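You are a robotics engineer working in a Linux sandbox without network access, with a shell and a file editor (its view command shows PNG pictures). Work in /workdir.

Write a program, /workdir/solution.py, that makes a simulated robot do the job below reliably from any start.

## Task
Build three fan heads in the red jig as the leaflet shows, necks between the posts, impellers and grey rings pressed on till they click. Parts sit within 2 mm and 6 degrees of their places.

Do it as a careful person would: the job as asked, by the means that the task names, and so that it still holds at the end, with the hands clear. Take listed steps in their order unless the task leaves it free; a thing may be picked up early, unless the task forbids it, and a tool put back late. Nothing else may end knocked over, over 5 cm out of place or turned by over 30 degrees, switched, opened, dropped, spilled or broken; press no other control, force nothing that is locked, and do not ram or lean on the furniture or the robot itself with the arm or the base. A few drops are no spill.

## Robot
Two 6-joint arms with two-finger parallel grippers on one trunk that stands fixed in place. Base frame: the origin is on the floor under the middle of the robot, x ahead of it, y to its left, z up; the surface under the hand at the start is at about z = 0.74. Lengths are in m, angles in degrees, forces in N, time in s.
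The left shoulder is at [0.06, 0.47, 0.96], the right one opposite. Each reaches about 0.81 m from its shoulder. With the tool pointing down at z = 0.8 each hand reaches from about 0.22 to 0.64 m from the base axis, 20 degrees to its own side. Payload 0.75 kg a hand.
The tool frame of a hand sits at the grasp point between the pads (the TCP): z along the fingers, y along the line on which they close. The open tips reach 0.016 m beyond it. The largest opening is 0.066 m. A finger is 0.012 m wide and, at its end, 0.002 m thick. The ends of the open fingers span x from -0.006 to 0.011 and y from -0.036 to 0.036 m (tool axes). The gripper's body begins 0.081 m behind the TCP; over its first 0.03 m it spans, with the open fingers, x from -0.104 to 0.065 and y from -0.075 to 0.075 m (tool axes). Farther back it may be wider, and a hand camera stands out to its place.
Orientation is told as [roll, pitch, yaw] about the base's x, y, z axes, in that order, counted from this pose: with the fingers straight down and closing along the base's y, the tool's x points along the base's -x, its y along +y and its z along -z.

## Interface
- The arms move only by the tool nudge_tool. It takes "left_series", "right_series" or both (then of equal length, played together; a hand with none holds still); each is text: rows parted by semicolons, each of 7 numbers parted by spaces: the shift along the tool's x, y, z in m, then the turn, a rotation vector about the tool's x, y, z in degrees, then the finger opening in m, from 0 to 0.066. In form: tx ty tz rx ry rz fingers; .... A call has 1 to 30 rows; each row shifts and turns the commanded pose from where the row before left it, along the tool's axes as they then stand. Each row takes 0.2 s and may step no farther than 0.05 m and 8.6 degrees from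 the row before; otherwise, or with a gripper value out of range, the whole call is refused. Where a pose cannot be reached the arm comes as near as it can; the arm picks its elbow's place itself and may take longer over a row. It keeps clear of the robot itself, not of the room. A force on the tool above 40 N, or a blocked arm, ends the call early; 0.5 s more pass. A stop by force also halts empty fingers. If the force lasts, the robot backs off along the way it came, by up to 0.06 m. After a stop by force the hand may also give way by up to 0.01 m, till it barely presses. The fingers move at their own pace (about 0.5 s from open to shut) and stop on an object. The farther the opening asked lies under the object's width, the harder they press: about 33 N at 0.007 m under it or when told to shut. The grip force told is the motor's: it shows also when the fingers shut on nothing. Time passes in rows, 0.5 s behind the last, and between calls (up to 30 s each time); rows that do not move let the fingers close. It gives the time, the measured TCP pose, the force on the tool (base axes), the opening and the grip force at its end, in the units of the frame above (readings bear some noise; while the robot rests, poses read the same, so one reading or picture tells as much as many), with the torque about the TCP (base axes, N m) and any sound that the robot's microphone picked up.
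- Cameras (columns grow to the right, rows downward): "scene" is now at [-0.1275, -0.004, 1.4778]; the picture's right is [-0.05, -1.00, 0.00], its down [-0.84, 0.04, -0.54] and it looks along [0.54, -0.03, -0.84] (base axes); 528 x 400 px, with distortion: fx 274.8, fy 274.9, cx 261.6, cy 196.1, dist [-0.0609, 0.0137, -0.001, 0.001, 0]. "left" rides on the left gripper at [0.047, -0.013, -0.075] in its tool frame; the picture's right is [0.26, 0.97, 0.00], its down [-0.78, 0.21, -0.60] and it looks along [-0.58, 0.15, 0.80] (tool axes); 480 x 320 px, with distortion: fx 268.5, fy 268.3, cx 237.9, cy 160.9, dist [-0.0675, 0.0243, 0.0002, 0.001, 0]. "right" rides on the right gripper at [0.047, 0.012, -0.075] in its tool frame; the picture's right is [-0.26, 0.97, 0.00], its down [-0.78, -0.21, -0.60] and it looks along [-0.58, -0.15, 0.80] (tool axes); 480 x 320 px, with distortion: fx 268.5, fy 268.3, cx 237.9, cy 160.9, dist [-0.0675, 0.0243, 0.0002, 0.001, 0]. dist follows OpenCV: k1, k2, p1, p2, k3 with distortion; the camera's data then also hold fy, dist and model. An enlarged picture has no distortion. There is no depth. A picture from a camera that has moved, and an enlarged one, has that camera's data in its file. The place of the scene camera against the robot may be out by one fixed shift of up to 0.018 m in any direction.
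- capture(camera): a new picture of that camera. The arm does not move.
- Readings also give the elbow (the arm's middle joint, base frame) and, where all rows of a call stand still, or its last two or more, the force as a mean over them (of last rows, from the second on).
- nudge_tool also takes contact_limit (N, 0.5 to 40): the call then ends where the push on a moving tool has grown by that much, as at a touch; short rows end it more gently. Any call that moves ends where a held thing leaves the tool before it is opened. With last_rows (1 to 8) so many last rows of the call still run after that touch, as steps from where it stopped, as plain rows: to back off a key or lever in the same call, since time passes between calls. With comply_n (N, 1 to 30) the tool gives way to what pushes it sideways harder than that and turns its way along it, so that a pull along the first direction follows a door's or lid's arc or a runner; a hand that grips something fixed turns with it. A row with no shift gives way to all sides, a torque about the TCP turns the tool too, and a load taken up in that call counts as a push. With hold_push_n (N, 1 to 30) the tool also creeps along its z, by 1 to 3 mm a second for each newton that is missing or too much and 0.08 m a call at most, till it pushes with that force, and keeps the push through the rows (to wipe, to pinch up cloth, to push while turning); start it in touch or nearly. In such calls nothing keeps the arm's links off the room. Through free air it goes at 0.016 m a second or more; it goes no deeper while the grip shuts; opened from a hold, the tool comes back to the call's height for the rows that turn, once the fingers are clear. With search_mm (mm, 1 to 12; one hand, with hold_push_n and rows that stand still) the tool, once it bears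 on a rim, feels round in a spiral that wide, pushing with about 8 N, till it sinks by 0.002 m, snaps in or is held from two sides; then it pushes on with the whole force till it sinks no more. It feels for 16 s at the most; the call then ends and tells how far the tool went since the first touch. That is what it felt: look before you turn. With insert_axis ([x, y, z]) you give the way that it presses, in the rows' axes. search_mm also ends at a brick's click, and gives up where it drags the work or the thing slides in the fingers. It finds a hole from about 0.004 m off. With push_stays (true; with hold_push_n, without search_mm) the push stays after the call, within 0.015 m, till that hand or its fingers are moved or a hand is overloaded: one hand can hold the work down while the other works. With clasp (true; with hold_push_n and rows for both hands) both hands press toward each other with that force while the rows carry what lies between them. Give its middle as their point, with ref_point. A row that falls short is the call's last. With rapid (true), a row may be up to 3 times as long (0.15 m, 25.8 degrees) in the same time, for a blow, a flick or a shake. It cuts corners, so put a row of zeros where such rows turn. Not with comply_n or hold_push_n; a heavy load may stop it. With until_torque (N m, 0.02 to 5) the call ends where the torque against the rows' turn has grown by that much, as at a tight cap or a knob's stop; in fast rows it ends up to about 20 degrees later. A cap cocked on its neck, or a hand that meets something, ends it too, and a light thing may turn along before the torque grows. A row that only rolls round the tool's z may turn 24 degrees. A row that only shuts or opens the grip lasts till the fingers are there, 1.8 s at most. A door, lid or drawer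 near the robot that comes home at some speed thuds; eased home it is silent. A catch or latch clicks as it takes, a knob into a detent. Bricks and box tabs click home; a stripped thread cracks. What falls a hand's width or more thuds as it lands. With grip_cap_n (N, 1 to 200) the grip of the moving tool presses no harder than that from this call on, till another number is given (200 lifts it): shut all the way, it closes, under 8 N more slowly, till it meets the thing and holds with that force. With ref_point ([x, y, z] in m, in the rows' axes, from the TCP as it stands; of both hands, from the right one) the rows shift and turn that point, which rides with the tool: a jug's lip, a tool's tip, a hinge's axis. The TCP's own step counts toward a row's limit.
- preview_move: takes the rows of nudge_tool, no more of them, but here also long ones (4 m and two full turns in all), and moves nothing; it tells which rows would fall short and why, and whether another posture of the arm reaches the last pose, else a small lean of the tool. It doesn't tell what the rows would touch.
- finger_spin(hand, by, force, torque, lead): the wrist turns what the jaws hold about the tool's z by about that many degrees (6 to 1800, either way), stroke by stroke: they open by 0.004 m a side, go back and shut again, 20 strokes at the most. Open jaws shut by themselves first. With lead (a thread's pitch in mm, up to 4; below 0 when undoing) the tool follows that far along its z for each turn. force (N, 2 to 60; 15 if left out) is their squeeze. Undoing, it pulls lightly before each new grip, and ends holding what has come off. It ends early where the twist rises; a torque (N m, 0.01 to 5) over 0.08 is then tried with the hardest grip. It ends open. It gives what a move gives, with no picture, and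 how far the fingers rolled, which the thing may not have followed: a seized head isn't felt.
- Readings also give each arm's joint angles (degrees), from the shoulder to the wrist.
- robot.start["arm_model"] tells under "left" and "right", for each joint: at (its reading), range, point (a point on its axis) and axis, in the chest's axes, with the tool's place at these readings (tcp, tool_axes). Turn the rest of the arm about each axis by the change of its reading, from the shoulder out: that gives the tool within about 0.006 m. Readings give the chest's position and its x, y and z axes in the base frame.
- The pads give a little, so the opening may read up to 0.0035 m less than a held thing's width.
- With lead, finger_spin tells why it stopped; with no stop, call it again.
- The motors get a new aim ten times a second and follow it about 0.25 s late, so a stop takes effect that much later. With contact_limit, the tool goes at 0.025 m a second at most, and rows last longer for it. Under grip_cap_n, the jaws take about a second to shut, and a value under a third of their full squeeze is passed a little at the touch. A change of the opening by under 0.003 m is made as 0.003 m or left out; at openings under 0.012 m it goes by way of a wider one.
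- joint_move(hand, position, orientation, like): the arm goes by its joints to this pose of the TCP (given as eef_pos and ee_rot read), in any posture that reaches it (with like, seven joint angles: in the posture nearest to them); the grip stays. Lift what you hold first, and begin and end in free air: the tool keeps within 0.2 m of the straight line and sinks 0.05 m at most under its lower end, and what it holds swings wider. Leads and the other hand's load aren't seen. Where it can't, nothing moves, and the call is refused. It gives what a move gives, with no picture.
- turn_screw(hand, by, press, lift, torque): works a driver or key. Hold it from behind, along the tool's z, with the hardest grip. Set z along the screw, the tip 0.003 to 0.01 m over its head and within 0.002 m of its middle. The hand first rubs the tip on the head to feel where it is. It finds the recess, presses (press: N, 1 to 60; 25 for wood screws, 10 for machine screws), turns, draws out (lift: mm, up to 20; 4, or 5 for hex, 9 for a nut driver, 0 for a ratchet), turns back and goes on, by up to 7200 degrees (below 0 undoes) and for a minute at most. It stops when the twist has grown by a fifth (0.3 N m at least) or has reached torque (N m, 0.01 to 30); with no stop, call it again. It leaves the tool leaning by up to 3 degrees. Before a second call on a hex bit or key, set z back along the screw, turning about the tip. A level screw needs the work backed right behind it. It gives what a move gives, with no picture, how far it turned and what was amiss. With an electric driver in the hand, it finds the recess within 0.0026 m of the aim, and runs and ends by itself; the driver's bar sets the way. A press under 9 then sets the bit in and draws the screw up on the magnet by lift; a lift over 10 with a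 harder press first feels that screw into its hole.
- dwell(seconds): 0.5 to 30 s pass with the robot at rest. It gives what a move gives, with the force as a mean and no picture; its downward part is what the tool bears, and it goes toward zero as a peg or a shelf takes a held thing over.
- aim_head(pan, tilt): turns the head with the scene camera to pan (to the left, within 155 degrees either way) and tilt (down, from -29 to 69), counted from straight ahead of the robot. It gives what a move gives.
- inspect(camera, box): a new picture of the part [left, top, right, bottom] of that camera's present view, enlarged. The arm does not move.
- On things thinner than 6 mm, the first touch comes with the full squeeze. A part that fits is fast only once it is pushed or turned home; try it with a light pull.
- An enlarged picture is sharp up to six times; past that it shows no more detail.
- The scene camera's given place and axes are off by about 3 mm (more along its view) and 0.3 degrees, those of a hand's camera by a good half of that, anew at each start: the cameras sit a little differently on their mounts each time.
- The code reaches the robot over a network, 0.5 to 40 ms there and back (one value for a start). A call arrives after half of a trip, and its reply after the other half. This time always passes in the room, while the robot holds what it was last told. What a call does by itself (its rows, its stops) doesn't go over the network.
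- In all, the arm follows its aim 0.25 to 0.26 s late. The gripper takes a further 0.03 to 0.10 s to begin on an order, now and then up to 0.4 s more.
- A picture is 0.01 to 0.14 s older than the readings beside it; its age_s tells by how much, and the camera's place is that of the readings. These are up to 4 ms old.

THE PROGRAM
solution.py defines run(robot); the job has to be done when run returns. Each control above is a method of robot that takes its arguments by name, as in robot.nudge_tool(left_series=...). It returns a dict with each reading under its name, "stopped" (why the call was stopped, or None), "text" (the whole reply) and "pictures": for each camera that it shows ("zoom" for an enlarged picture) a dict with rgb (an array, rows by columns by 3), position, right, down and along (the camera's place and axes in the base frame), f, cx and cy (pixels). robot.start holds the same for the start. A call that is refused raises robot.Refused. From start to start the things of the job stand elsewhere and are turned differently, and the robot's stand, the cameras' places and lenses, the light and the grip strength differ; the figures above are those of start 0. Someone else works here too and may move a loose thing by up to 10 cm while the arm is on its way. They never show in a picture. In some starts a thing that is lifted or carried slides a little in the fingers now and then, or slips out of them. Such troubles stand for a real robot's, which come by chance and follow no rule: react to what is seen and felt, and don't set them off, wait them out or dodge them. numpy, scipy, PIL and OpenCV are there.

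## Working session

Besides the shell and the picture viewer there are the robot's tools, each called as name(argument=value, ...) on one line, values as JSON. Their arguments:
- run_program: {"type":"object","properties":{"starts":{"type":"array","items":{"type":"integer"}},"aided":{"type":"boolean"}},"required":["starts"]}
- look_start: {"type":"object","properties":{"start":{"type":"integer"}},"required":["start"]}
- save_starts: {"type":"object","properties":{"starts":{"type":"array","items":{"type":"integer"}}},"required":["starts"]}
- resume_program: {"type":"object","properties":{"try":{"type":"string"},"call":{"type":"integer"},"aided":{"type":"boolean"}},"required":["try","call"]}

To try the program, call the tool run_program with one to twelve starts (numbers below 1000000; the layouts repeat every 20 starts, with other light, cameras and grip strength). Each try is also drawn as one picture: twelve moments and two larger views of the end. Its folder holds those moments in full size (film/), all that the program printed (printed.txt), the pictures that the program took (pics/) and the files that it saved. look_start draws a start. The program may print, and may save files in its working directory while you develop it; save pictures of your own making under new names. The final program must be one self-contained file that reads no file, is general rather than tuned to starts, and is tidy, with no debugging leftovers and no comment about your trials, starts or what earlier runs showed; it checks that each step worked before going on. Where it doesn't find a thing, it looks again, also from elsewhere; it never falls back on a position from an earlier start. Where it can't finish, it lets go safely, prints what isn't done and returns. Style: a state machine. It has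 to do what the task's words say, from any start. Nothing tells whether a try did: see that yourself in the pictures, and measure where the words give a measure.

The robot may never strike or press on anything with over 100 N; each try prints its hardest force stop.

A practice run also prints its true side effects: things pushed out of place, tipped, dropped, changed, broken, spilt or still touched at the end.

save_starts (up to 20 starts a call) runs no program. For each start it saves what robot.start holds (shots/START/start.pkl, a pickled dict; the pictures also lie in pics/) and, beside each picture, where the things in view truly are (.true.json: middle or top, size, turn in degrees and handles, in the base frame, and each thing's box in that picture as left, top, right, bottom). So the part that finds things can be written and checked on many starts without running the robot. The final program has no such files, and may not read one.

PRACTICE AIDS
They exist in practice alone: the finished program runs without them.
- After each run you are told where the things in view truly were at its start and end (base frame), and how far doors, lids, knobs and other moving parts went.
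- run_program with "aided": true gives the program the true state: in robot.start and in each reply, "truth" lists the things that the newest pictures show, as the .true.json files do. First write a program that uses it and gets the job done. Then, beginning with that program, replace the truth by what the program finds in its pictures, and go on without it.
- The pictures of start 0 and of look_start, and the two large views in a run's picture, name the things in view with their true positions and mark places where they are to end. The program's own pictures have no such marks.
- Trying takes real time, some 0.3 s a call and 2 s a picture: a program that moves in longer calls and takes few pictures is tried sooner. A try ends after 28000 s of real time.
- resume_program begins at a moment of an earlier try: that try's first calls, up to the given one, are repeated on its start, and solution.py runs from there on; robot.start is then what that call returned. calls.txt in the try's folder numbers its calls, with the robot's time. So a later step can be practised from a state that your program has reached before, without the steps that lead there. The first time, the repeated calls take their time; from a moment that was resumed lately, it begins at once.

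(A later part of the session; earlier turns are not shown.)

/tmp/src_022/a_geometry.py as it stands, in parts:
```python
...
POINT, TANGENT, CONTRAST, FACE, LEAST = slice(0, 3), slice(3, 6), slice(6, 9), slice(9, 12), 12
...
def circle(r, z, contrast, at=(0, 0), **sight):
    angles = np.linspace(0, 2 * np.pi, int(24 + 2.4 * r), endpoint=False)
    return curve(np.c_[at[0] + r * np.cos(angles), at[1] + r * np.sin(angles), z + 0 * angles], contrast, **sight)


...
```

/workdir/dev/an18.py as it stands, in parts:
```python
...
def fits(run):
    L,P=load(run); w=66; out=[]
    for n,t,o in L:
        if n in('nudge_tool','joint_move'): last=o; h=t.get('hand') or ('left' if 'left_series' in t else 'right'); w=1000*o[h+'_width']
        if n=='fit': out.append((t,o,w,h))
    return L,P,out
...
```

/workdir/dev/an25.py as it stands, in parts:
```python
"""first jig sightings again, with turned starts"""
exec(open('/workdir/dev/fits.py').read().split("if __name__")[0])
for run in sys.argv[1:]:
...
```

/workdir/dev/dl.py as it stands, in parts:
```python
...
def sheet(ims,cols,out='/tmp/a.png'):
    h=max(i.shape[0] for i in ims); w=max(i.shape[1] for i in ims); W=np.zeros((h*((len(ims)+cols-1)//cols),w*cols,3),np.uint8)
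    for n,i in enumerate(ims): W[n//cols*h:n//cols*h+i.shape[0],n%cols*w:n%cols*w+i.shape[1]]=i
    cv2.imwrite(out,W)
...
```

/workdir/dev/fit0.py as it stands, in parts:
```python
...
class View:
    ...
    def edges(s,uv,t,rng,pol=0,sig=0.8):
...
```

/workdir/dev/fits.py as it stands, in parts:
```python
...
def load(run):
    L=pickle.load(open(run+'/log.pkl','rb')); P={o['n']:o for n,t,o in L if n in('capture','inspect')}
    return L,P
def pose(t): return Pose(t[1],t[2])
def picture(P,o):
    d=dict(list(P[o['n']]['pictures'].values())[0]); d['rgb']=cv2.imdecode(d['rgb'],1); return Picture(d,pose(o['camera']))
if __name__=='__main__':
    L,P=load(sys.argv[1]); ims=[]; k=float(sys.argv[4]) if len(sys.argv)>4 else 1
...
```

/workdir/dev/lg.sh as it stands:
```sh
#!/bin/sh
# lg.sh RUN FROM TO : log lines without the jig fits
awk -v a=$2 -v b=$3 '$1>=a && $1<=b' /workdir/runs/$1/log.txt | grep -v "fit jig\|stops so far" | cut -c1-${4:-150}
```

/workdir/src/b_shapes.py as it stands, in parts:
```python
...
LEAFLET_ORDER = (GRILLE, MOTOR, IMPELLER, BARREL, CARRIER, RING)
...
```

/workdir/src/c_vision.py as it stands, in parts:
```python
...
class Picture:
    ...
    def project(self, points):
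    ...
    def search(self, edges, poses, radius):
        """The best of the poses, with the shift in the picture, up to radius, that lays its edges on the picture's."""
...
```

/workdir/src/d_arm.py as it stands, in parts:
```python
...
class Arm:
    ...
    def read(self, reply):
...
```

```bash
cd /workdir && sh dev/lg.sh 024_start56 215 300 | cut -c1-220
```

```text
 217   351       fit motor 0.77/52 [-0.5  0.   0.1 -0.3 -0.6  0. ]
 217   351     watch True slide [-0.5  0.   0.1 -0.3 -0.6  0. ] at [-0.6  0.9 11.7 -0.3 -0.4  0. ] f [-8.2  5.8 -2. ]
 219   353 LOWER [-0.4 -0.6 -4.2  0.3  0.2 -0.4]
 220   354     push 2 f [-10.2  10.1   6.1]
 221   354       fit motor 0.83/52 [-0.2  0.1  0.  -0.5 -0.3 -0. ]
 221   354     watch True slide [-0.2  0.1  0.  -0.5 -0.3 -0. ] at [-0.6  1.1  5.8 -0.5 -0.3  0.4] f [-10.2  10.1   6.1]
 222   355     push 2 f [-12.7  11.7   9.8]
 223   355       fit motor 0.79/52 [ 0.2 -0.2 -0.   0.1  0.1 -0. ]
 223   355     watch True slide [ 0.2 -0.2 -0.   0.1  0.1 -0. ] at [ 2.5 -1.5  6.6 -0.8 -0.9  0.5] f [-12.7  11.7   9.8]
 224   356     push 6 f [ 2.9 -2.1 11.4]
 225   356       fit motor 0.75/53 [ 0.1 -0.   0.  -0.1 -0.2 -0. ]
 225   356     watch True slide [ 0.1 -0.   0.  -0.1 -0.2 -0. ] at [ 2.6 -1.6  6.5 -0.7 -0.9  0.5] f [ 2.9 -2.1 11.4]
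 226   357 ### SETBACK it sticks
 226   357 ALIGN
 227   357       fit motor 0.75/52 [ 0.  -0.  -0.  -0.1 -0.1 -0. ]
 227   357     watch True slide [ 0.  -0.  -0.  -0.1 -0.1 -0. ] at [ 2.6 -1.  13.2 -0.5 -0.8  0.6] f [ 3.3 -1.9 -5.1]
 231   359       fit motor 0.79/52 [ 0.  -0.1 -0.  -0.   0.   0. ]
 231   359     watch True slide [ 0.  -0.1 -0.  -0.   0.   0. ] at [ 0.5 -0.4 12.1  0.   0.   0.4] f [-9.2  6.7 -1. ]
 231   359 LOWER [-0.5  0.4 -3.1 -0.  -0.  -0.4]
 232   360     push 2 f [ 8.5 -6.1  6.2]
 233   360       fit motor 0.85/53 [-0.  -0.  -0.  -0.2 -0.1  0. ]
 233   360     watch True slide [-0.  -0.  -0.  -0.2 -0.1  0. ] at [-1.3  0.5  5.4 -0.1  0.1  0.3] f [ 8.5 -6.1  6.2]
 234   362     push 2 f [-15.9  12.1   9. ]
 235   362       fit motor 0.60/53 [-0.1  0.1  0.2 -0.2 -0.   0. ]
 235   362       fit motor 0.69/52 [-1.6 -0.8  1.3 -3.   4.6  0.6]
 235   362       fit motor 0.70/53 [-1.6 -0.9  1.3 -3.4  4.8  0.6]
 235   362     watch True slide [-0.1  0.1  0.2 -0.2 -0.   0. ] at [ 0.3 -0.1  5.7 -0.5 -0.4  0.2] f [-15.9  12.1   9. ]
 236   363     push 4 f [ 5.3 -2.2 12.2]
 237   363       fit motor 0.62/53 [-0.   0.   0.2  0.   0.   0. ]
 237   363     watch True slide [-0.   0.   0.2  0.   0.   0. ] at [ 0.5  0.   5.8 -0.4 -0.5  0.3] f [ 5.3 -2.2 12.2]
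 238   364     push 6 f [ 5.6 -2.4 14.7]
 239   364       fit motor 0.64/53 [-0.2  0.2  0.1 -0.3 -0.2  0. ]
 239   364     watch True slide [-0.2  0.2  0.1 -0.3 -0.2  0. ] at [ 0.3  0.2  5.  -0.9 -0.7  0.4] f [ 5.6 -2.4 14.7]
 240   365     push 8 f [ 6.3 -2.9 14.5]
 241   365       fit motor 0.76/54 [-0.2  0.1  0.2 -0.2 -0.2 -0. ]
 241   365     watch True slide [-0.2  0.1  0.2 -0.2 -0.2 -0. ] at [-0.5  1.   3.9 -0.9 -0.8  0.6] f [ 6.3 -2.9 14.5]
 242   366 ### SETBACK it sticks
 242   366 ALIGN
 243   366       fit motor 0.74/53 [ 0.2 -0.2  0.1  0.3  0.1  0. ]
 243   366     watch True slide [ 0.2 -0.2  0.1  0.3  0.1  0. ] at [ 0.7 -0.6 15.2 -0.7 -0.8  0.4] f [ 0.6  0.  -5.4]
 250   371       fit motor 0.72/53 [ 0.1 -0.   0.1 -0.1 -0.1 -0. ]
 250   371     watch True slide [ 0.1 -0.   0.1 -0.1 -0.1 -0. ] at [ 1.3 -2.  12.8 -0.3 -0.3  0.1] f [ 6.6 -5.3 -2.6]
 256   376 LOWER [-0.5  1.4 -5.5  0.1  0.2  0.3]
 257   376     push 2 f [-4.   3.1  7.4]
 258   376       fit motor 0.70/54 [ 0.  -0.1  0.1 -0.  -0.1 -0. ]
 258   376     watch True slide [ 0.  -0.1  0.1 -0.  -0.1 -0. ] at [-1.   0.2  6.   0.2  0.2 -0.3] f [-4.   3.1  7.4]
 259   378     push 2 f [ 6.6 -6.4  6.8]
 260   378       fit motor 0.83/54 [-0.  -0.   0.1 -0.1 -0.1  0. ]
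 260   378     watch True slide [-0.  -0.   0.1 -0.1 -0.1  0. ] at [ 1.3 -1.3  5.8 -0.5 -0.6 -0.1] f [ 6.6 -6.4  6.8]
 261   378     push 6 f [-0.2 -0.2  9.6]
 262   378       fit motor 0.83/53 [ 0.  -0.   0.1 -0.1 -0.  -0. ]
 262   378     watch True slide [ 0.  -0.   0.1 -0.1 -0.  -0. ] at [ 1.2 -1.3  5.7 -0.8 -0.7  0.2] f [-0.2 -0.2  9.6]
 263   380     push 8 f [-10.2   7.1  13.3]
 264   380       fit motor 0.85/54 [-0.1  0.   0.  -0.2 -0.3  0. ]
 264   380     watch True slide [-0.1  0.   0.  -0.2 -0.3  0. ] at [ 0.7 -0.7  5.2 -0.8 -1.   0.2] f [-10.2   7.1  13.3]
 265   381 ### SETBACK it sticks
 265   381 ALIGN
 266   381       fit motor 0.74/54 [ 0.  -0.   0.1 -0.2 -0.1 -0. ]
 266   381     watch True slide [ 0.  -0.   0.1 -0.2 -0.1 -0. ] at [ 1.  -0.6 17.3 -1.1 -1.3  0.1] f [ 6.1 -5.9 -5.7]
 272   385       fit motor 0.79/53 [ 0.1 -0.1  0.  -0.1 -0.1 -0. ]
 272   385     watch True slide [ 0.1 -0.1  0.  -0.1 -0.1 -0. ] at [ 1.   0.1 11.9 -0.8 -0.7  1.2] f [-17.   14.2   2.3]
 275   387 LOWER [-0.1  0.1 -3.1  0.5  0.5 -0.6]
 276   388     push 2 f [-10.3   8.6   4.1]
 277   388       fit motor 0.81/54 [-0.1  0.1  0.1 -0.4 -0.4 -0. ]
 277   388     watch True slide [-0.1  0.1  0.1 -0.4 -0.4 -0. ] at [-0.4  1.3  4.5 -0.4 -0.8  0.6] f [-10.3   8.6   4.1]
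 278   389     push 2 f [ 9.4 -6.5  7.8]
 279   389       fit motor 0.77/53 [ 0.1 -0.   0.1 -0.1 -0.1 -0. ]
 279   389     watch True slide [ 0.1 -0.   0.1 -0.1 -0.1 -0. ] at [ 1.1 -0.   5.  -1.1 -1.4  1.3] f [ 9.4 -6.5  7.8]
 280   390     push 4 f [-13.4  11.2   7.4]
 281   390       fit motor 0.74/53 [ 0.1 -0.   0.  -0.1 -0.2 -0. ]
 281   390     watch True slide [ 0.1 -0.   0.  -0.1 -0.2 -0. ] at [ 1.1 -0.2  5.  -1.3 -1.7  1.3] f [-13.4  11.2   7.4]
 282   391     push 6 f [-6.3  6.9  9.5]
 283   391       fit motor 0.79/53 [ 0.   0.   0.1 -0.  -0.1 -0. ]
 283   391     watch True slide [ 0.   0.   0.1 -0.  -0.1 -0. ] at [ 1.1 -0.2  5.  -1.3 -1.8  1.9] f [-6.3  6.9  9.5]
 284   392   !! nudge_tool None ['left hand out of reach, approached as far as the arm can: row 1 (row 1: joint 2 at its end (1 is at the shoulder); s
 284   392 ### SETBACK a move was cut short: a pose was out of reach
 284   392 RECOVER
 290   399 GAUGE
 298   422       fit motor 0.35/62 [-1.   3.   1.7 -1.1 -0.   0.4]
 298   422       fit motor 0.42/62 [-0.2  0.9  1.5 -7.5 -2.5  0.7]
 298   422       fit motor 0.38/60 [ 6.2 -8.9  3.5  5.7  7.4 -0.2]
 298   422       fit motor 0.48/60 [-1.5  3.7  4.  -1.  -0.2 -0.5]
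 298   422       fit motor 0.45/64 [-0.2  1.   3.3 -8.  -3.9 -1.9]
 298   422       fit motor 0.48/94 [ 5.1 10.8  0.6 -9.2 23.3 -0.7]
 298   422       fit motor 0.36/64 [-2.3 -1.1 -0.1 -0.  -0.9 -0.1]
 298   422       fit motor 0.40/65 [-3.7 -3.3 -2.1 -6.2  2.4  0. ]
 298   422       fit motor 0.38/82 [-12.1  -6.4   1.4  17.7  -8.4   0.5]
 298   422       fit motor 0.32/62 [ 0.5 -0.4  0.5 -0.6  0.3  0.1]
 298   422       fit motor 0.45/60 [-0.2  0.3  1.4 -0.2 -0.2 -0.2]
 298   422       fit motor 0.33/64 [ 1.6 -2.1 -0.8  0.   1.  -0.2]
 298   422       fit motor 0.42/62 [ 0.4 -0.3  0.3  0.2  0.7  0. ]
 298   422       fit motor 0.47/60 [-0.  -0.   0.2 -0.  -0.  -0. ]
 298   422       fit motor 0.34/64 [ 0.3 -0.4 -0.8  0.2  0.8 -0. ]
 298   422       fit motor 0.34/62 [ 0.3 -0.1  0.  -0.   0.   0. ]
 298   422       fit motor 0.47/60 [-0.1  0.1  0.1 -0.  -0.  -0. ]
 298   422       fit motor 0.25/64 [ 0.7 -0.7  0.   0.   0.1 -0. ]
 298   422     triangulate 3 [-0.  97.7 11.5] tilt 3 proof 0.29
 298   422 ### SETBACK it is not where it should be
 298   422    POSE gauge motor [ 1.6 94.3  8. ] tilt 2 yaw 64 False 0 False
 298   422 SURVEY
```

```bash
cd /workdir && export OMP_NUM_THREADS=1 && sh dev/lg.sh 024_start56 150 217 | cut -c1-200; python3 dev/fits.py runs/024_start56 217,223,235,241,260,283 2 1.6 best
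```

```text
 154   257 LIFT w 53.400000000000006 e [-2.2  0.1 -0.3 -0.2  0.2  1. ]
 156   258       fit rear grille 0.23/334 [ 0.6 -0.1 -0.2 -0.6 -0.5 -0.1]
 156   258       fit rear grille 0.40/338 [ 2.6 -1.7  3.7 -4.4  1.   1. ]
 156   258       fit rear grille 0.24/344 [ 2.8  1.4  9.1 16.4 -5.   1.3]
 156   258     watch True slide [ 2.6 -1.7  3.7 -4.4  1.   1. ]
 156   258 TRANSPORT
 157   263 ALIGN
 158   263       fit rear grille 0.41/337 [ 0.3  0.1 -0.2 -0.9 -0.7  0.1]
 158   263       fit rear grille 0.71/335 [ 0.5  1.5 -2.9  2.3 -4.7 -0.1]
 158   263     watch True slide [ 0.5  1.5 -2.9  2.3 -4.7 -0.1] at [ 0.9  0.7 18.1  2.6 -4.8 -0.3] f [-0.6  0.1  4. ]
 162   266       fit rear grille 0.72/335 [-0.1 -0.   0.  -0.2  0.5 -0. ]
 162   266     watch True slide [-0.1 -0.   0.  -0.2  0.5 -0. ] at [-1.1  0.2  6.8 -0.1 -0.7  0.5] f [-12.2  -8.    3.9]
 168   270 LOWER [ 0.1  1.2 -3.5  0.1 -0.1 -0.1]
 169   271     push 2 f [-5.  -5.2  4.2]
 170   271       fit rear grille 0.71/335 [-0.  -0.   0.  -0.   0.1 -0. ]
 170   271     watch True slide [-0.  -0.   0.  -0.   0.1 -0. ] at [-0.1 -0.2  0.5  0.1  0.3  0.1] f [-5.  -5.2  4.2]
 170   271 SETTLE
 171   272     push 7 f [-0.5 -0.4  9.1]
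 172   273     push 1 f [-1.9 -0.8  3.6]
 172   273 RELEASE
 175   277 VERIFY
 176   277       fit rear grille 0.90/353 [-0.1  0.2 -0.   0.2  0.4  0. ]
 176   277    SEATED rear grille 2 True [0.2 0.1 0. ]
 176   277 APPROACH right motor [-125.2 -290.    -6.4] seat None t26 h32/76 c11
 180   297       fit motor 0.71/63 [-2.   1.4  0.2  0.   0.  -0.5]
 180   297 GRASP
 182   298       fit motor 0.71/62 [ 0.1  0.1 -0.4 -0.  -0.  -0. ]
 189   304 LIFT w 16.7 e [-0.1 -0.2 -0.6  0.6 -0.5  3.1]
 191   305       fit motor 0.62/52 [-0.1  0.1 -0.  -0.2 -0.3 -0. ]
 191   305     watch True slide [-0.1  0.1 -0.  -0.2 -0.3 -0. ]
 191   305 TRANSPORT
 192   310 PUT_DOWN
 193   310       fit motor 0.62/52 [-0.   0.   0.1 -0.1  0.1 -0. ]
 193   310     watch True slide [-0.   0.   0.1 -0.1  0.1 -0. ]
 195   312     push 2.5 f [ 0.5 -0.1  5.5]
 199   326 APPROACH left motor [-258.3   59.8   -9.7] seat 0 t30 h-68/-52 c5
 202   338       fit motor 0.73/64 [-0.1 -3.   0.2 -0.   0.   0.5]
 202   338 GRASP
 204   339       fit motor 0.70/64 [ 0.1 -0.2  0.2 -0.   0.  -0. ]
 207   341 LIFT w 16.299999999999997 e [-0.7  0.3 -0.2 -0.3 -0.1 -0.1]
 209   342       fit motor 0.60/52 [ 0.3  0.2 -0.1 -0.2  0.5  0. ]
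 209   342     watch True slide [ 0.3  0.2 -0.1 -0.2  0.5  0. ]
 209   342 TRANSPORT
 210   347 ALIGN
 211   347       fit motor 0.60/52 [-0.3  0.5  0.  -0.7 -0.5 -0. ]
 211   347     watch True slide [-0.3  0.5  0.  -0.7 -0.5 -0. ] at [-3.9  2.8 20.3 -0.4  0.1  0.1] f [-16.2  11.9   2.9]
 217   351       fit motor 0.77/52 [-0.5  0.   0.1 -0.3 -0.6  0. ]
 217   351     watch True slide [-0.5  0.   0.1 -0.3 -0.6  0. ] at [-0.6  0.9 11.7 -0.3 -0.4  0. ] f [-8.2  5.8 -2. ]
```

View /tmp/a.png

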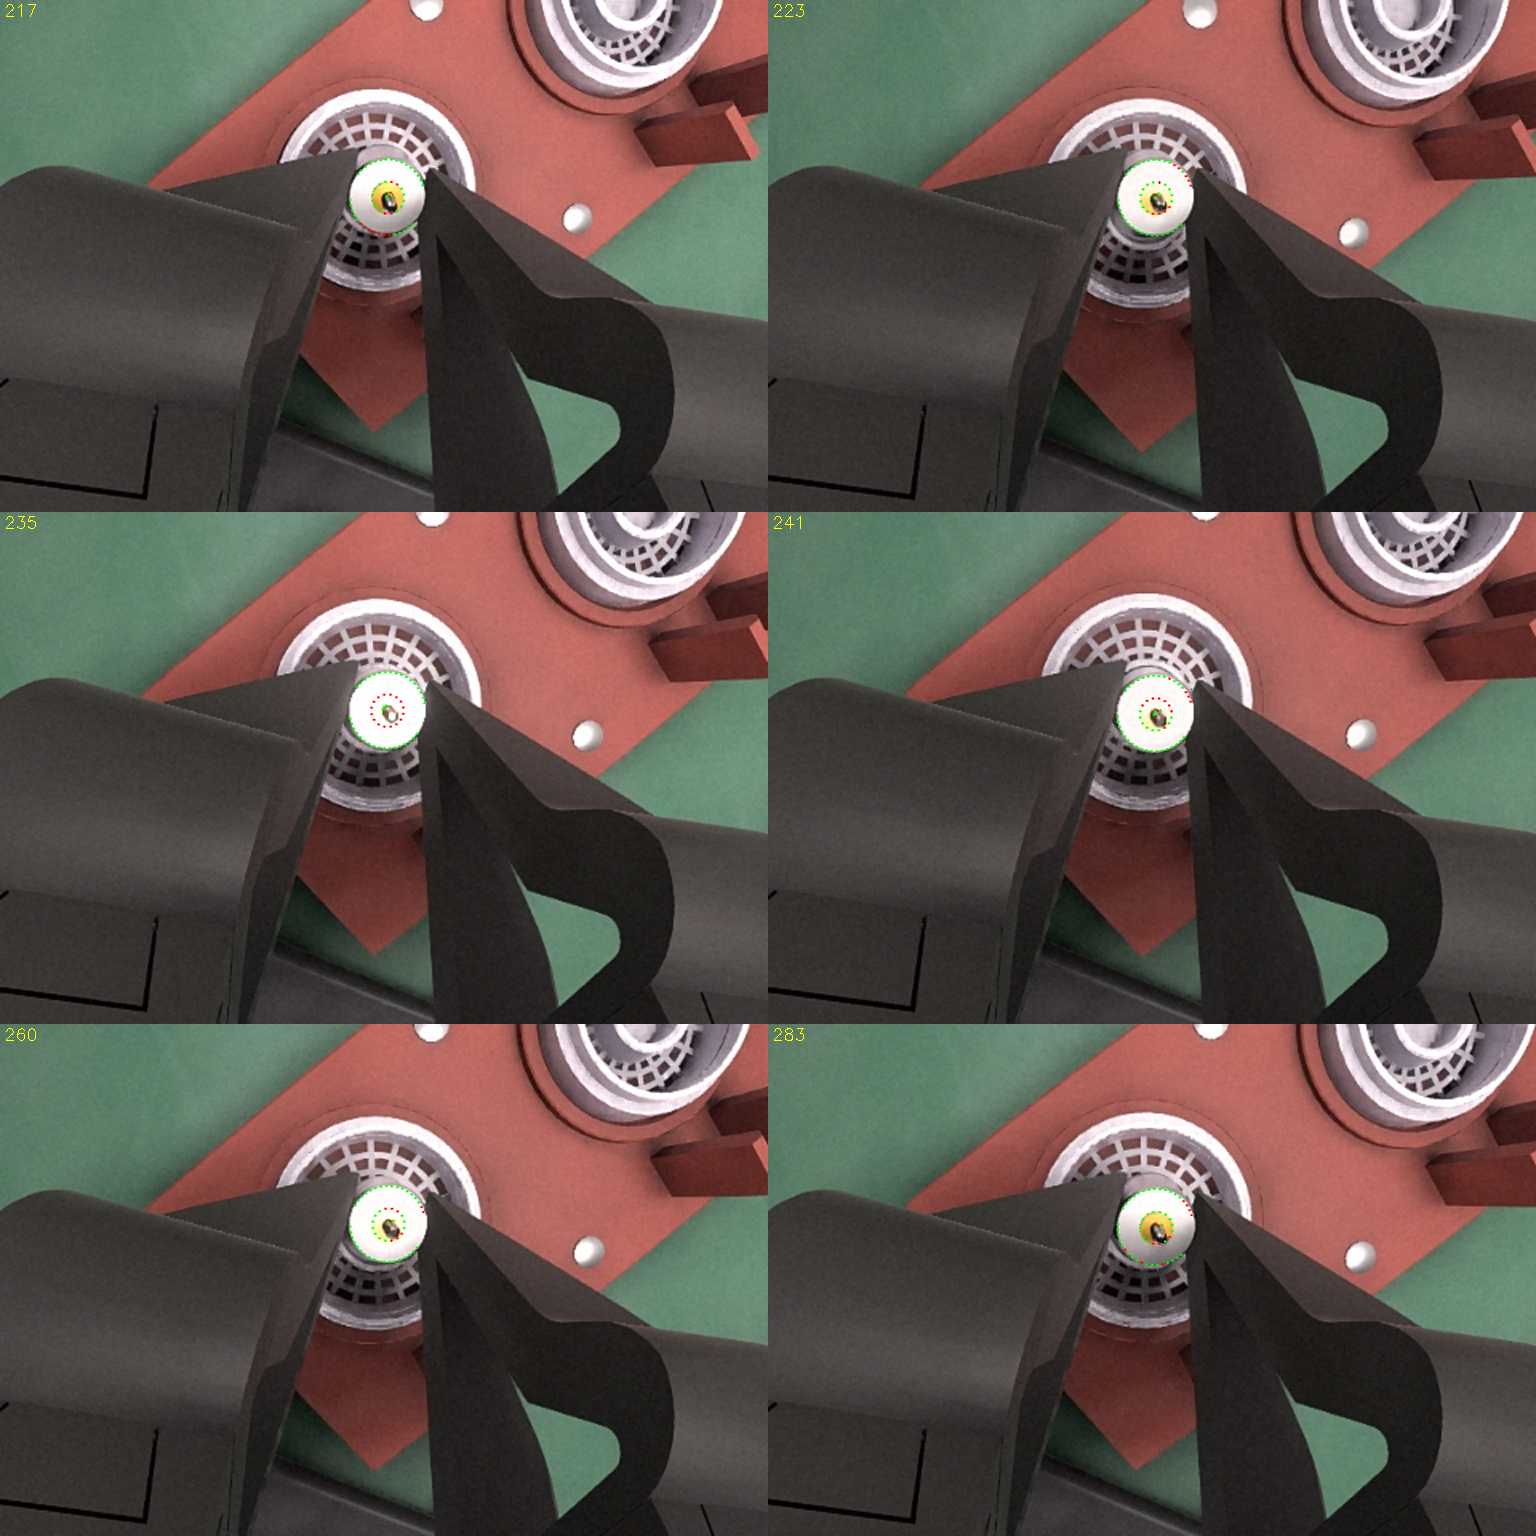

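```bash
cd /workdir && export OMP_NUM_THREADS=1 && cat dev/dl.py && cat > dev/crop.py <<'EOF'
"""crop.py RUN n1,n2,... kindname [cols scale half]: crops round the last fit of that kind, raw and with overlay"""
exec(open('/workdir/dev/fits.py').read().split("if __name__")[0])
L,P=load('runs/'+sys.argv[1]); ims=[]; k=float(sys.argv[5]) if len(sys.argv)>5 else 5; h=int(sys.argv[6]) if len(sys.argv)>6 else 38
kind=[K for K in LEAFLET_ORDER if sys.argv[3] in K.name][0]
for c in map(int,sys.argv[2].split(',')):
    c=min(P,key=lambda n:abs(n-c)); F=[o for n,t,o in L if n=='fit' and o['n']==c and sys.argv[3] in str(t)]
    o=F[0]; pic=picture(P,o); po=pose(o['pose'])
    m=np.round(pic.project(po@(0,0,kind.height*.6))).astype(int); x0,y0=m-h
    im=cv2.resize(cv2.warpAffine(pic.rgb[...,::-1].copy(),np.float32([[1,0,-x0],[0,1,-y0]]),(2*h,2*h)),None,fx=k,fy=k,interpolation=cv2.INTER_CUBIC).clip(0,255).astype(np.uint8)
    im=np.ascontiguousarray(im)
    for u in pic.project(po@kind.shape.edges[:,POINT]): cv2.circle(im,tuple(np.round(((u-(x0,y0)+.5)*k-.5)*16).astype(int)),14,(255,0,0),-1,cv2.LINE_AA,4)
    cv2.putText(im,str(c),(4,16),0,.55,(0,255,255),1); ims.append(im)
sheet(ims,int(sys.argv[4]) if len(sys.argv)>4 else 4)
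EOF
python3 dev/crop.py 024_start56 180,182,191,193,202,204,209,211,217,227,272,283 motor
```

```text
import sys,pickle,glob; sys.path.insert(0,'/workdir/dev')
for f in sorted(glob.glob('/workdir/src/[a-m]_*.py')): exec(compile(open(f).read(),f,'exec'))
np.set_printoptions(linewidth=200,suppress=True,precision=2)
def draw(pic,items,k=2,gain=1.0):
    im=cv2.convertScaleAbs(cv2.resize(pic.rgb[...,::-1],None,fx=k,fy=k,interpolation=cv2.INTER_CUBIC).clip(0,255),alpha=gain)
    for it in items:
        if isinstance(it,tuple): E,pose=it; good=np.ones(len(E),bool)
        elif it.count: E,pose,good=it.edges,it.pose,it.agrees
        else: continue
        for u,g in zip(pic.project(pose@E[:,POINT]),good): cv2.circle(im,tuple(np.round(((u+.5)*k-.5)*16).astype(int)),16 if k<2 else 22,(0,255,0) if g else (0,0,255),-1,cv2.LINE_AA,4)
    return im
def sheet(ims,cols,out='/tmp/a.png'):
    h=max(i.shape[0] for i in ims); w=max(i.shape[1] for i in ims); W=np.zeros((h*((len(ims)+cols-1)//cols),w*cols,3),np.uint8)
    for n,i in enumerate(ims): W[n//cols*h:n//cols*h+i.shape[0],n%cols*w:n%cols*w+i.shape[1]]=i
    cv2.imwrite(out,W)
def shape_ba(make,g0,sg,obs,reaches=(6,4,3,2,2)):
    """obs: list of [picture,pose,doubt,args]; make(g,*args)->Shape"""
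    g=np.array(g0,float); g0=g.copy(); sg=np.array(sg,float); G=[o[1] for o in obs]
    for reach in reaches:
        M=[]
        for pic,pose,d,a in obs:
            S=make(g,*a); S.edges=np.c_[S.edges,np.arange(len(S.edges))]; E=pic.visible(S,pose); u,n=pic.trace(E,pose); off,st=pic.find_edges(u,n,E[:,CONTRAST],reach)
            M.append((E[:,-1].astype(int),u+off[:,None]*n,n,np.sqrt(np.clip(st/3-.3,0,1.5))))
        def res(x):
            r=[(x[:len(g)]-g0)/sg]
            for i,((pic,_,d,a),(ix,t,n,w)) in enumerate(zip(obs,M)):
                s=x[len(g)+6*i:][:6]; m=((pic.project(G[i].moved(s)@make(x[:len(g)],*a).edges[ix][:,POINT])-t)*n).sum(1)
                c=reach/4; r+=[w*np.sign(m)*c*np.sqrt(np.log1p((m/c)**2)),s/d]
            return np.concatenate(r)
        x=least_squares(res,np.r_[g,np.concatenate([a.step_to(o[1]) for a,o in zip(G,obs)])],diff_step=None,max_nfev=8).x; g=x[:len(g)]
        for i,o in enumerate(obs): o[1]=G[i].moved(x[len(g)+6*i:][:6])
        print(reach,g)
    print(x[len(g):].reshape(-1,6))
    return g
```

View /tmp/a.png

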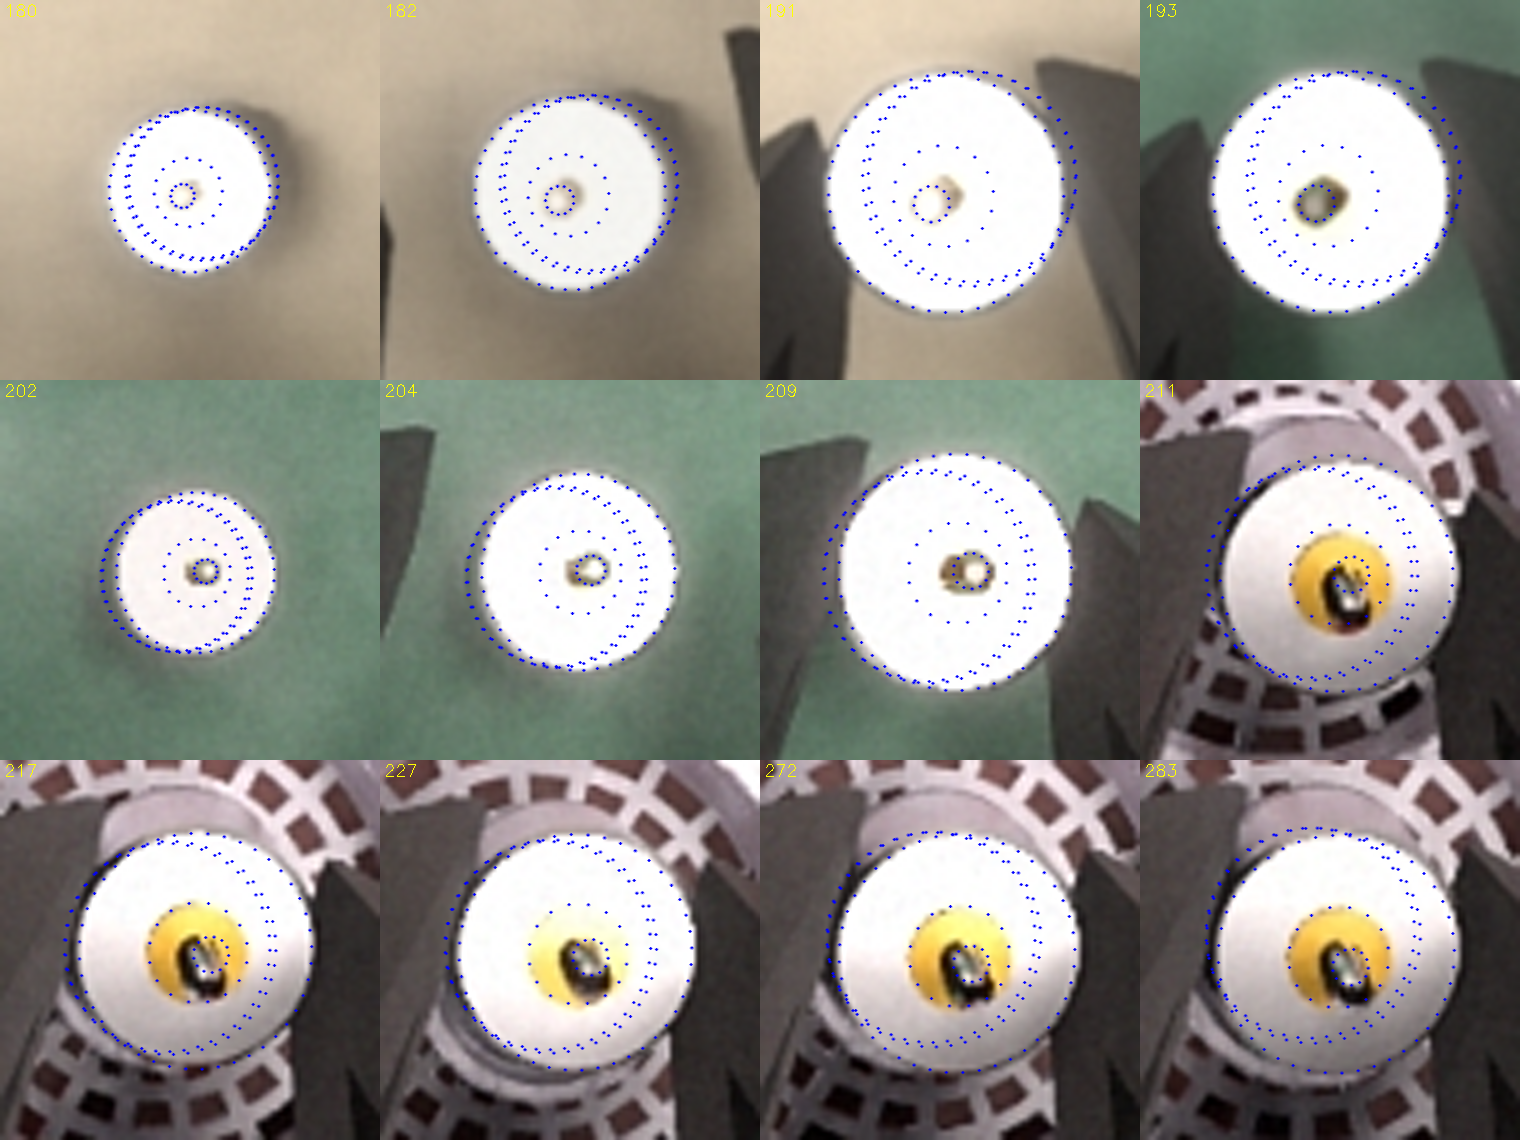

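```bash
cd /workdir && export OMP_NUM_THREADS=1 && cat dev/slides.py; for r in runs/02[14]_start*; do echo $r; grep "watch" $r/log.txt | python3 -c "
import sys,re,numpy as np
for l in sys.stdin:
    v=np.array(re.search(r'slide \[(.*?)\]',l).group(1).split(),float)
    if np.linalg.norm(v[:3])>2.5 or np.linalg.norm(v[3:])>4 or 'False' in l: print(l.rstrip()[:130])
"; done
```

```text
import sys,re,numpy as np
for r in sys.argv[1:]:
    k=None
    for l in open(r+'/log.txt'):
        w=l.split()
        if w[2]=='APPROACH': k=w[4]
        if w[2].isupper(): st=w[2]
        m=re.search(r'watch (\w+) slide \[(.*?)\]',l)
        if m:
            v=np.array(m[2].split(),float)
            if m[1]=='False' or np.linalg.norm(v[:3])>1.6 or np.linalg.norm(v[3:5])>3: print(r[-7:],w[0],k,st,m[1],v)
runs/021_start43
  88   121     watch True slide [ 2.9  0.2  0.2 -0.8  0.4  1.2]
 194   253     watch True slide [ 2.1  0.4 -1.5  0.5 -5.2 -0.8]
 259   313     watch True slide [-2.1  0.4 -2.5  0.5  5.7  4.4] at [-3.1  3.4 27.3  0.9  5.5  4.6] f [1.6 1.8 3.3]
 320   370     watch True slide [ 0.  -0.2  0.  -0.8 -0.6 -4.3]
runs/021_start45
 226   288     watch True slide [ 0.3  2.6 -0.3  3.6  2.7 -0.5]
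 694   709     watch True slide [-0.9 -0.6 -0.1 -2.8  3.4 -0. ] at [ 0.5  3.2  9.1 -3.7  4.3 -1.7] f [ 6.5  9.1 12.5]
 745   749     watch True slide [-1.1 -0.5  0.1 -2.4  4.3 -0.2] at [ 1.6  2.6  8.2 -4.8  6.6 -5.7] f [ 9.2 13.  12. ]
 781   780     watch True slide [-1.6 -1.   0.4 -4.2  6.3 -2.2] at [ 1.4  1.1  9.1 -5.3  7.  -6.3] f [-3.8 -6.4  9.8]
 816   811     watch True slide [-1.1 -0.7 -0.1 -3.2  4.6 -0.1] at [ 1.2  1.4  9.  -4.1  5.1 -3.8] f [5.4 6.4 6.9]
 859   847     watch True slide [-1.5 -1.   0.4 -4.   6.4 -1.2] at [ 0.2  2.1  9.3 -4.9  7.3 -4.1] f [ 7.7 11.9 10.3]
 909   888     watch True slide [-1.  -0.8 -0.  -3.   3.8  0. ] at [ 0.9  1.5  9.6 -2.6  3.6 -0.9] f [ 8.7 12.5 10. ]
 930   902     watch True slide [-0.8 -0.7 -0.  -3.1  3.7  0.2] at [-1.7  3.6  7.8 -4.3  5.6 -3.4] f [-0.9  0.7 13.9]
runs/021_start46
 242   290     watch True slide [-3.9  0.8  0.7  1.6 10.9 -0.4] at [-4.8  1.3 12.4  2.  10.9 -0.4] f [-2.9 -2.6  1.9]
 272   316     watch True slide [-1.1 -0.  -1.6 -0.2  2.7 -6. ] at [-0.9 -0.5 -0.6 -0.3  2.7 -5.3] f [-7.9 -9.6  7.1]
runs/021_start47
runs/021_start48
runs/021_start49
 375   413     watch True slide [ 3.6 -1.8  1.5 -0.4 -2.7 -0.3]
 458   498     watch True slide [ 0.3 -1.5  1.1  0.   2.2 -6.7]
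runs/024_start50
runs/024_start53
 194   309     watch True slide [-0.3 -3.1 -1.7 -9.   0.5  0.1] at [-2.  -2.2  2.1 -8.7  0.8 -0.7] f [ 2.4 -1.5  3.7]
 229   356     watch True slide [-2.1 -0.8  1.1  1.8  5.3 -1.6]
 294   424     watch True slide [-2.9 -0.4  0.7 -1.1  8.2 -0.4] at [-5.2 -2.6 21.6 -1.5  8.6 -0.4] f [-10.7  -9.8   2.8]
 301   429     watch True slide [ 1.4  2.7 -2.   7.  -2.8  0.4] at [ 0.7  1.6  8.9  6.1 -1.6 -6.1] f [-4.9 -5.1 -0.3]
 624   801     watch True slide [ 1.1  4.  -5.6  6.2 -2.8 -1. ]
runs/024_start54
runs/024_start55
 531   741     watch True slide [ 2.1  1.   1.4  0.2 -0.3 -1. ]
runs/024_start56
 156   258     watch True slide [ 2.6 -1.7  3.7 -4.4  1.   1. ]
 158   263     watch True slide [ 0.5  1.5 -2.9  2.3 -4.7 -0.1] at [ 0.9  0.7 18.1  2.6 -4.8 -0.3] f [-0.6  0.1  4. ]
 487   858     watch True slide [ 0.7  2.1 -1.5  2.7 -5.7  0.1] at [ 1.4  0.9 12.   2.3 -6.5  0.4] f [-6.3  5.2 10.4]
runs/024_start57
 255   345     watch True slide [ 1.2  0.1 -3.3 -0.5 -3.7  0.1] at [ 1.  -0.5  1.8 -0.7 -3.2 -0.9] f [1.7 0.8 3.3]
```

```bash
cd /workdir && export OMP_NUM_THREADS=1 && sh dev/lg.sh 024_start53 285 400 | grep -v "fit " | cut -c1-150
```

```text
 285   414 GRASP
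 290   418 LIFT w 16.400000000000002 e [-1.1 -0.2  0.2 -0.2 -0.5 -2. ]
 292   419     watch True slide [ 0.4  0.2  0.  -0.3  0.8  0. ]
 292   419 TRANSPORT
 293   424 ALIGN
 294   424     watch True slide [-2.9 -0.4  0.7 -1.1  8.2 -0.4] at [-5.2 -2.6 21.6 -1.5  8.6 -0.4] f [-10.7  -9.8   2.8]
 301   429     watch True slide [ 1.4  2.7 -2.   7.  -2.8  0.4] at [ 0.7  1.6  8.9  6.1 -1.6 -6.1] f [-4.9 -5.1 -0.3]
 308   434 ### SETBACK the arm does not settle
 308   434 ALIGN
 309   434     watch True slide [-0.1  0.   0.1  0.1  0.   0. ] at [-2.4 -1.4 19.2  0.4  0.   2.3] f [10.6 11.4 -5.2]
 312   436     watch True slide [-0.   0.   0.   0.1  0.   0. ] at [-0.7  0.1 15.5  0.2  0.   2.5] f [-3.5 -3.4  2.3]
 312   436 LOWER [ 0.7 -0.1 -6.5 -0.2 -0.  -2.5]
 313   437     push 2 f [-10.9 -10.5   3.9]
 314   437     watch True slide [ 0.1  0.  -0.  -0.  -0.1  0. ] at [ 0.1 -0.7  6.6 -0.2  0.2  1.9] f [-10.9 -10.5   3.9]
 315   438     push 2 f [-7.1 -6.1 10.4]
 316   438     watch True slide [ 0.   0.  -0.   0.  -0.1  0. ] at [ 1.   0.7  6.6  0.2 -0.4  1.2] f [-7.1 -6.1 10.4]
 317   439     push 4 f [ 0.4  1.3 12.3]
 318   439     watch True slide [ 0.   0.  -0.   0.  -0.1  0. ] at [ 0.9  0.7  6.6  0.3 -0.6  0.9] f [ 0.4  1.3 12.3]
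 319   440     push 6 f [-3.4 -2.5 14.3]
 320   440     watch True slide [-0.1  0.1 -0.   0.  -0.1 -0. ] at [ 0.2  0.7  6.1  0.3 -0.7  0.8] f [-3.4 -2.5 14.3]
 321   441     push 8 f [-7.6 -4.8 15. ]
 322   441     watch True slide [-0.5  0.2 -0.  -0.2 -0.6 -0. ] at [-2.2  1.3  4.1 -0.2 -1.2  1. ] f [-7.6 -4.8 15. ]
 323   442     push 8 f [-11.6  -8.7  17.5]
 324   442     watch True slide [-0.1 -0.  -0.   0.2  0.1 -0. ] at [-2.4  1.3  3.9 -0.2 -0.6  1.1] f [-11.6  -8.7  17.5]
 325   443 ### SETBACK it sticks
 325   443 ALIGN
 326   443     watch True slide [ 1.2 -0.6  2.  -1.4 -2.1  0.3] at [-0.2  2.  16.6 -1.2 -3.1  1.3] f [10.6 10.8 -5. ]
 331   446     watch True slide [-0.4  0.1 -0.1 -0.2 -0.6 -0. ] at [-1.1  0.3 10.6  0.1 -0.8  0.9] f [-7.1 -7.1 -1.9]
 332   447 LOWER [-0.2  0.3 -3.4 -0.3  0.4 -0.9]
 333   448     push 2 f [-6.5 -5.3  5.4]
 334   448     watch True slide [-0.1  0.  -0.   0.1 -0.2 -0.1] at [ 0.9  0.8  8.   0.7 -0.5  0.9] f [-6.5 -5.3  5.4]
 335   449     push 2 f [-7.9 -8.4  8.8]
 336   449     watch True slide [-0.  -0.   0.   0.2 -0.1  0.1] at [ 1.2  0.5  7.7  0.4 -0.8  1.2] f [-7.9 -8.4  8.8]
 337   450     push 4 f [-7.4 -6.3 11.8]
 338   450     watch True slide [ 0.   0.  -0.   0.1 -0.1  0. ] at [ 1.2  0.4  7.5  0.5 -0.9  1.2] f [-7.4 -6.3 11.8]
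 339   451     push 6 f [-4.3 -3.  15.3]
 340   451     watch True slide [ 0.  -0.  -0.   0.1 -0.2  0. ] at [ 1.2 -0.1  7.1  0.5 -1.   1.2] f [-4.3 -3.  15.3]
 341   452     push 8 f [-11.2  -8.9  18.1]
 342   452     watch True slide [ 0.   0.  -0.   0.1 -0.2  0. ] at [ 1.1 -0.2  7.   0.2 -1.1  1.6] f [-11.2  -8.9  18.1]
 343   453 ### SETBACK it sticks
 343   453 ALIGN
 344   453     watch True slide [ 0.1  0.  -0.   0.1 -0.2  0. ] at [ 1.5 -0.9 11.   0.1 -0.9  1.4] f [ 1.8  1.2 -5.7]
 351   458     watch True slide [ 0.1 -0.  -0.   0.1 -0.1  0. ] at [ 1.9  1.9 14.6  0.  -0.  -2.6] f [2.5 2.5 1. ]
 356   462 LOWER [ 0.5  0.1 -2.1  0.4 -0.4  2.5]
 357   462     push 2 f [-2.2 -1.1  8.5]
 358   462     watch True slide [ 0.2 -0.1 -0.1  0.2 -0.1 -0. ] at [-0.2  0.3  6.7  0.1  0.1 -2.2] f [-2.2 -1.1  8.5]
 359   463     push 2 f [-2.1  1.2 13.3]
 360   463     watch True slide [ 0.   0.  -0.1  0.  -0.3  0. ] at [-0.1  0.3  6.6 -0.1 -0.3 -1.5] f [-2.1  1.2 13.3]
 361   464     push 4 f [ 0.9  3.6 13.3]
 362   464     watch True slide [ 0.1  0.1 -0.1  0.  -0.3  0. ] at [ 0.1  0.3  6.6 -0.3 -0.7 -0.7] f [ 0.9  3.6 13.3]
 363   465     push 6 f [-0.5  3.8 16.9]
 364   465     watch True slide [ 0.1 -0.  -0.1  0.1 -0.3  0. ] at [ 0.3  0.2  6.4 -0.  -0.9 -0.4] f [-0.5  3.8 16.9]
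 365   466     push 8 f [-2.   0.2 17.3]
 366   466     watch True slide [-0.2  0.1 -0.1  0.  -0.6  0. ] at [-0.3 -0.   5.8 -0.1 -1.2  0.1] f [-2.   0.2 17.3]
 367   468 ### SETBACK it sticks; it is put back
 367   468 TRANSPORT
 368   473 PUT_DOWN
 369   473     watch True slide [-0.2  0.1 -0.  -0.1 -0.5 -0.2]
 371   474     push 2.5 f [1.6 0.6 3.1]
 373   476 APPROACH right rear grille [  0.6 -95.2   0. ] seat 2 t30 h4/4 c4
 375   481 APPROACH right motor [-148.9 -406.3   -6.3] seat 2 t21 h-8/4 c5
 377   486 APPROACH right motor [-140.3 -407.1   -6. ] seat 2 t21 h-4/4 c5
 379   490 GRASP
 387   496 LIFT w 16.400000000000002 e [-0.8 -0.1  0.2 -0.2  0.1 -2. ]
 389   497     watch True slide [-0.2  0.2  0.  -0.2 -0.3 -0.1]
 389   497 TRANSPORT
 390   502 ALIGN
 391   502     watch True slide [ 0.1 -0.1 -0.1 -0.2 -0.2  0. ] at [-1.5 -0.5 22.8 -0.3  0.2  0.2] f [-9.2 -8.3  1.8]
 395   504     watch True slide [ 0.  -0.  -0.1 -0.1 -0.2 -0. ] at [-0.1  1.  12.7  0.1 -0.1  0.1] f [-2.9 -2.2 -0.7]
 396   505 LOWER [ 0.4 -0.2 -3.5 -0.1 -0.1  0.1]
 397   506     push 2 f [1.9 3.3 3.9]
 398   506     watch True slide [ 0.  -0.  -0.1 -0.1 -0.1  0. ] at [-1.3 -0.6  2.2  0.1  0.1 -0.1] f [1.9 3.3 3.9]
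 398   506 SETTLE
 399   507     push 7 f [5.1 5.3 9.9]
 400   508     push 1 f [-8.1 -7.2  4.5]
 400   508 RELEASE
```

```bash
cd /workdir && export OMP_NUM_THREADS=1 && python3 dev/crop.py 024_start53 286,292,294,301,309,326,344,366,369,377,389,391 motor
```

```text
(no output)
```

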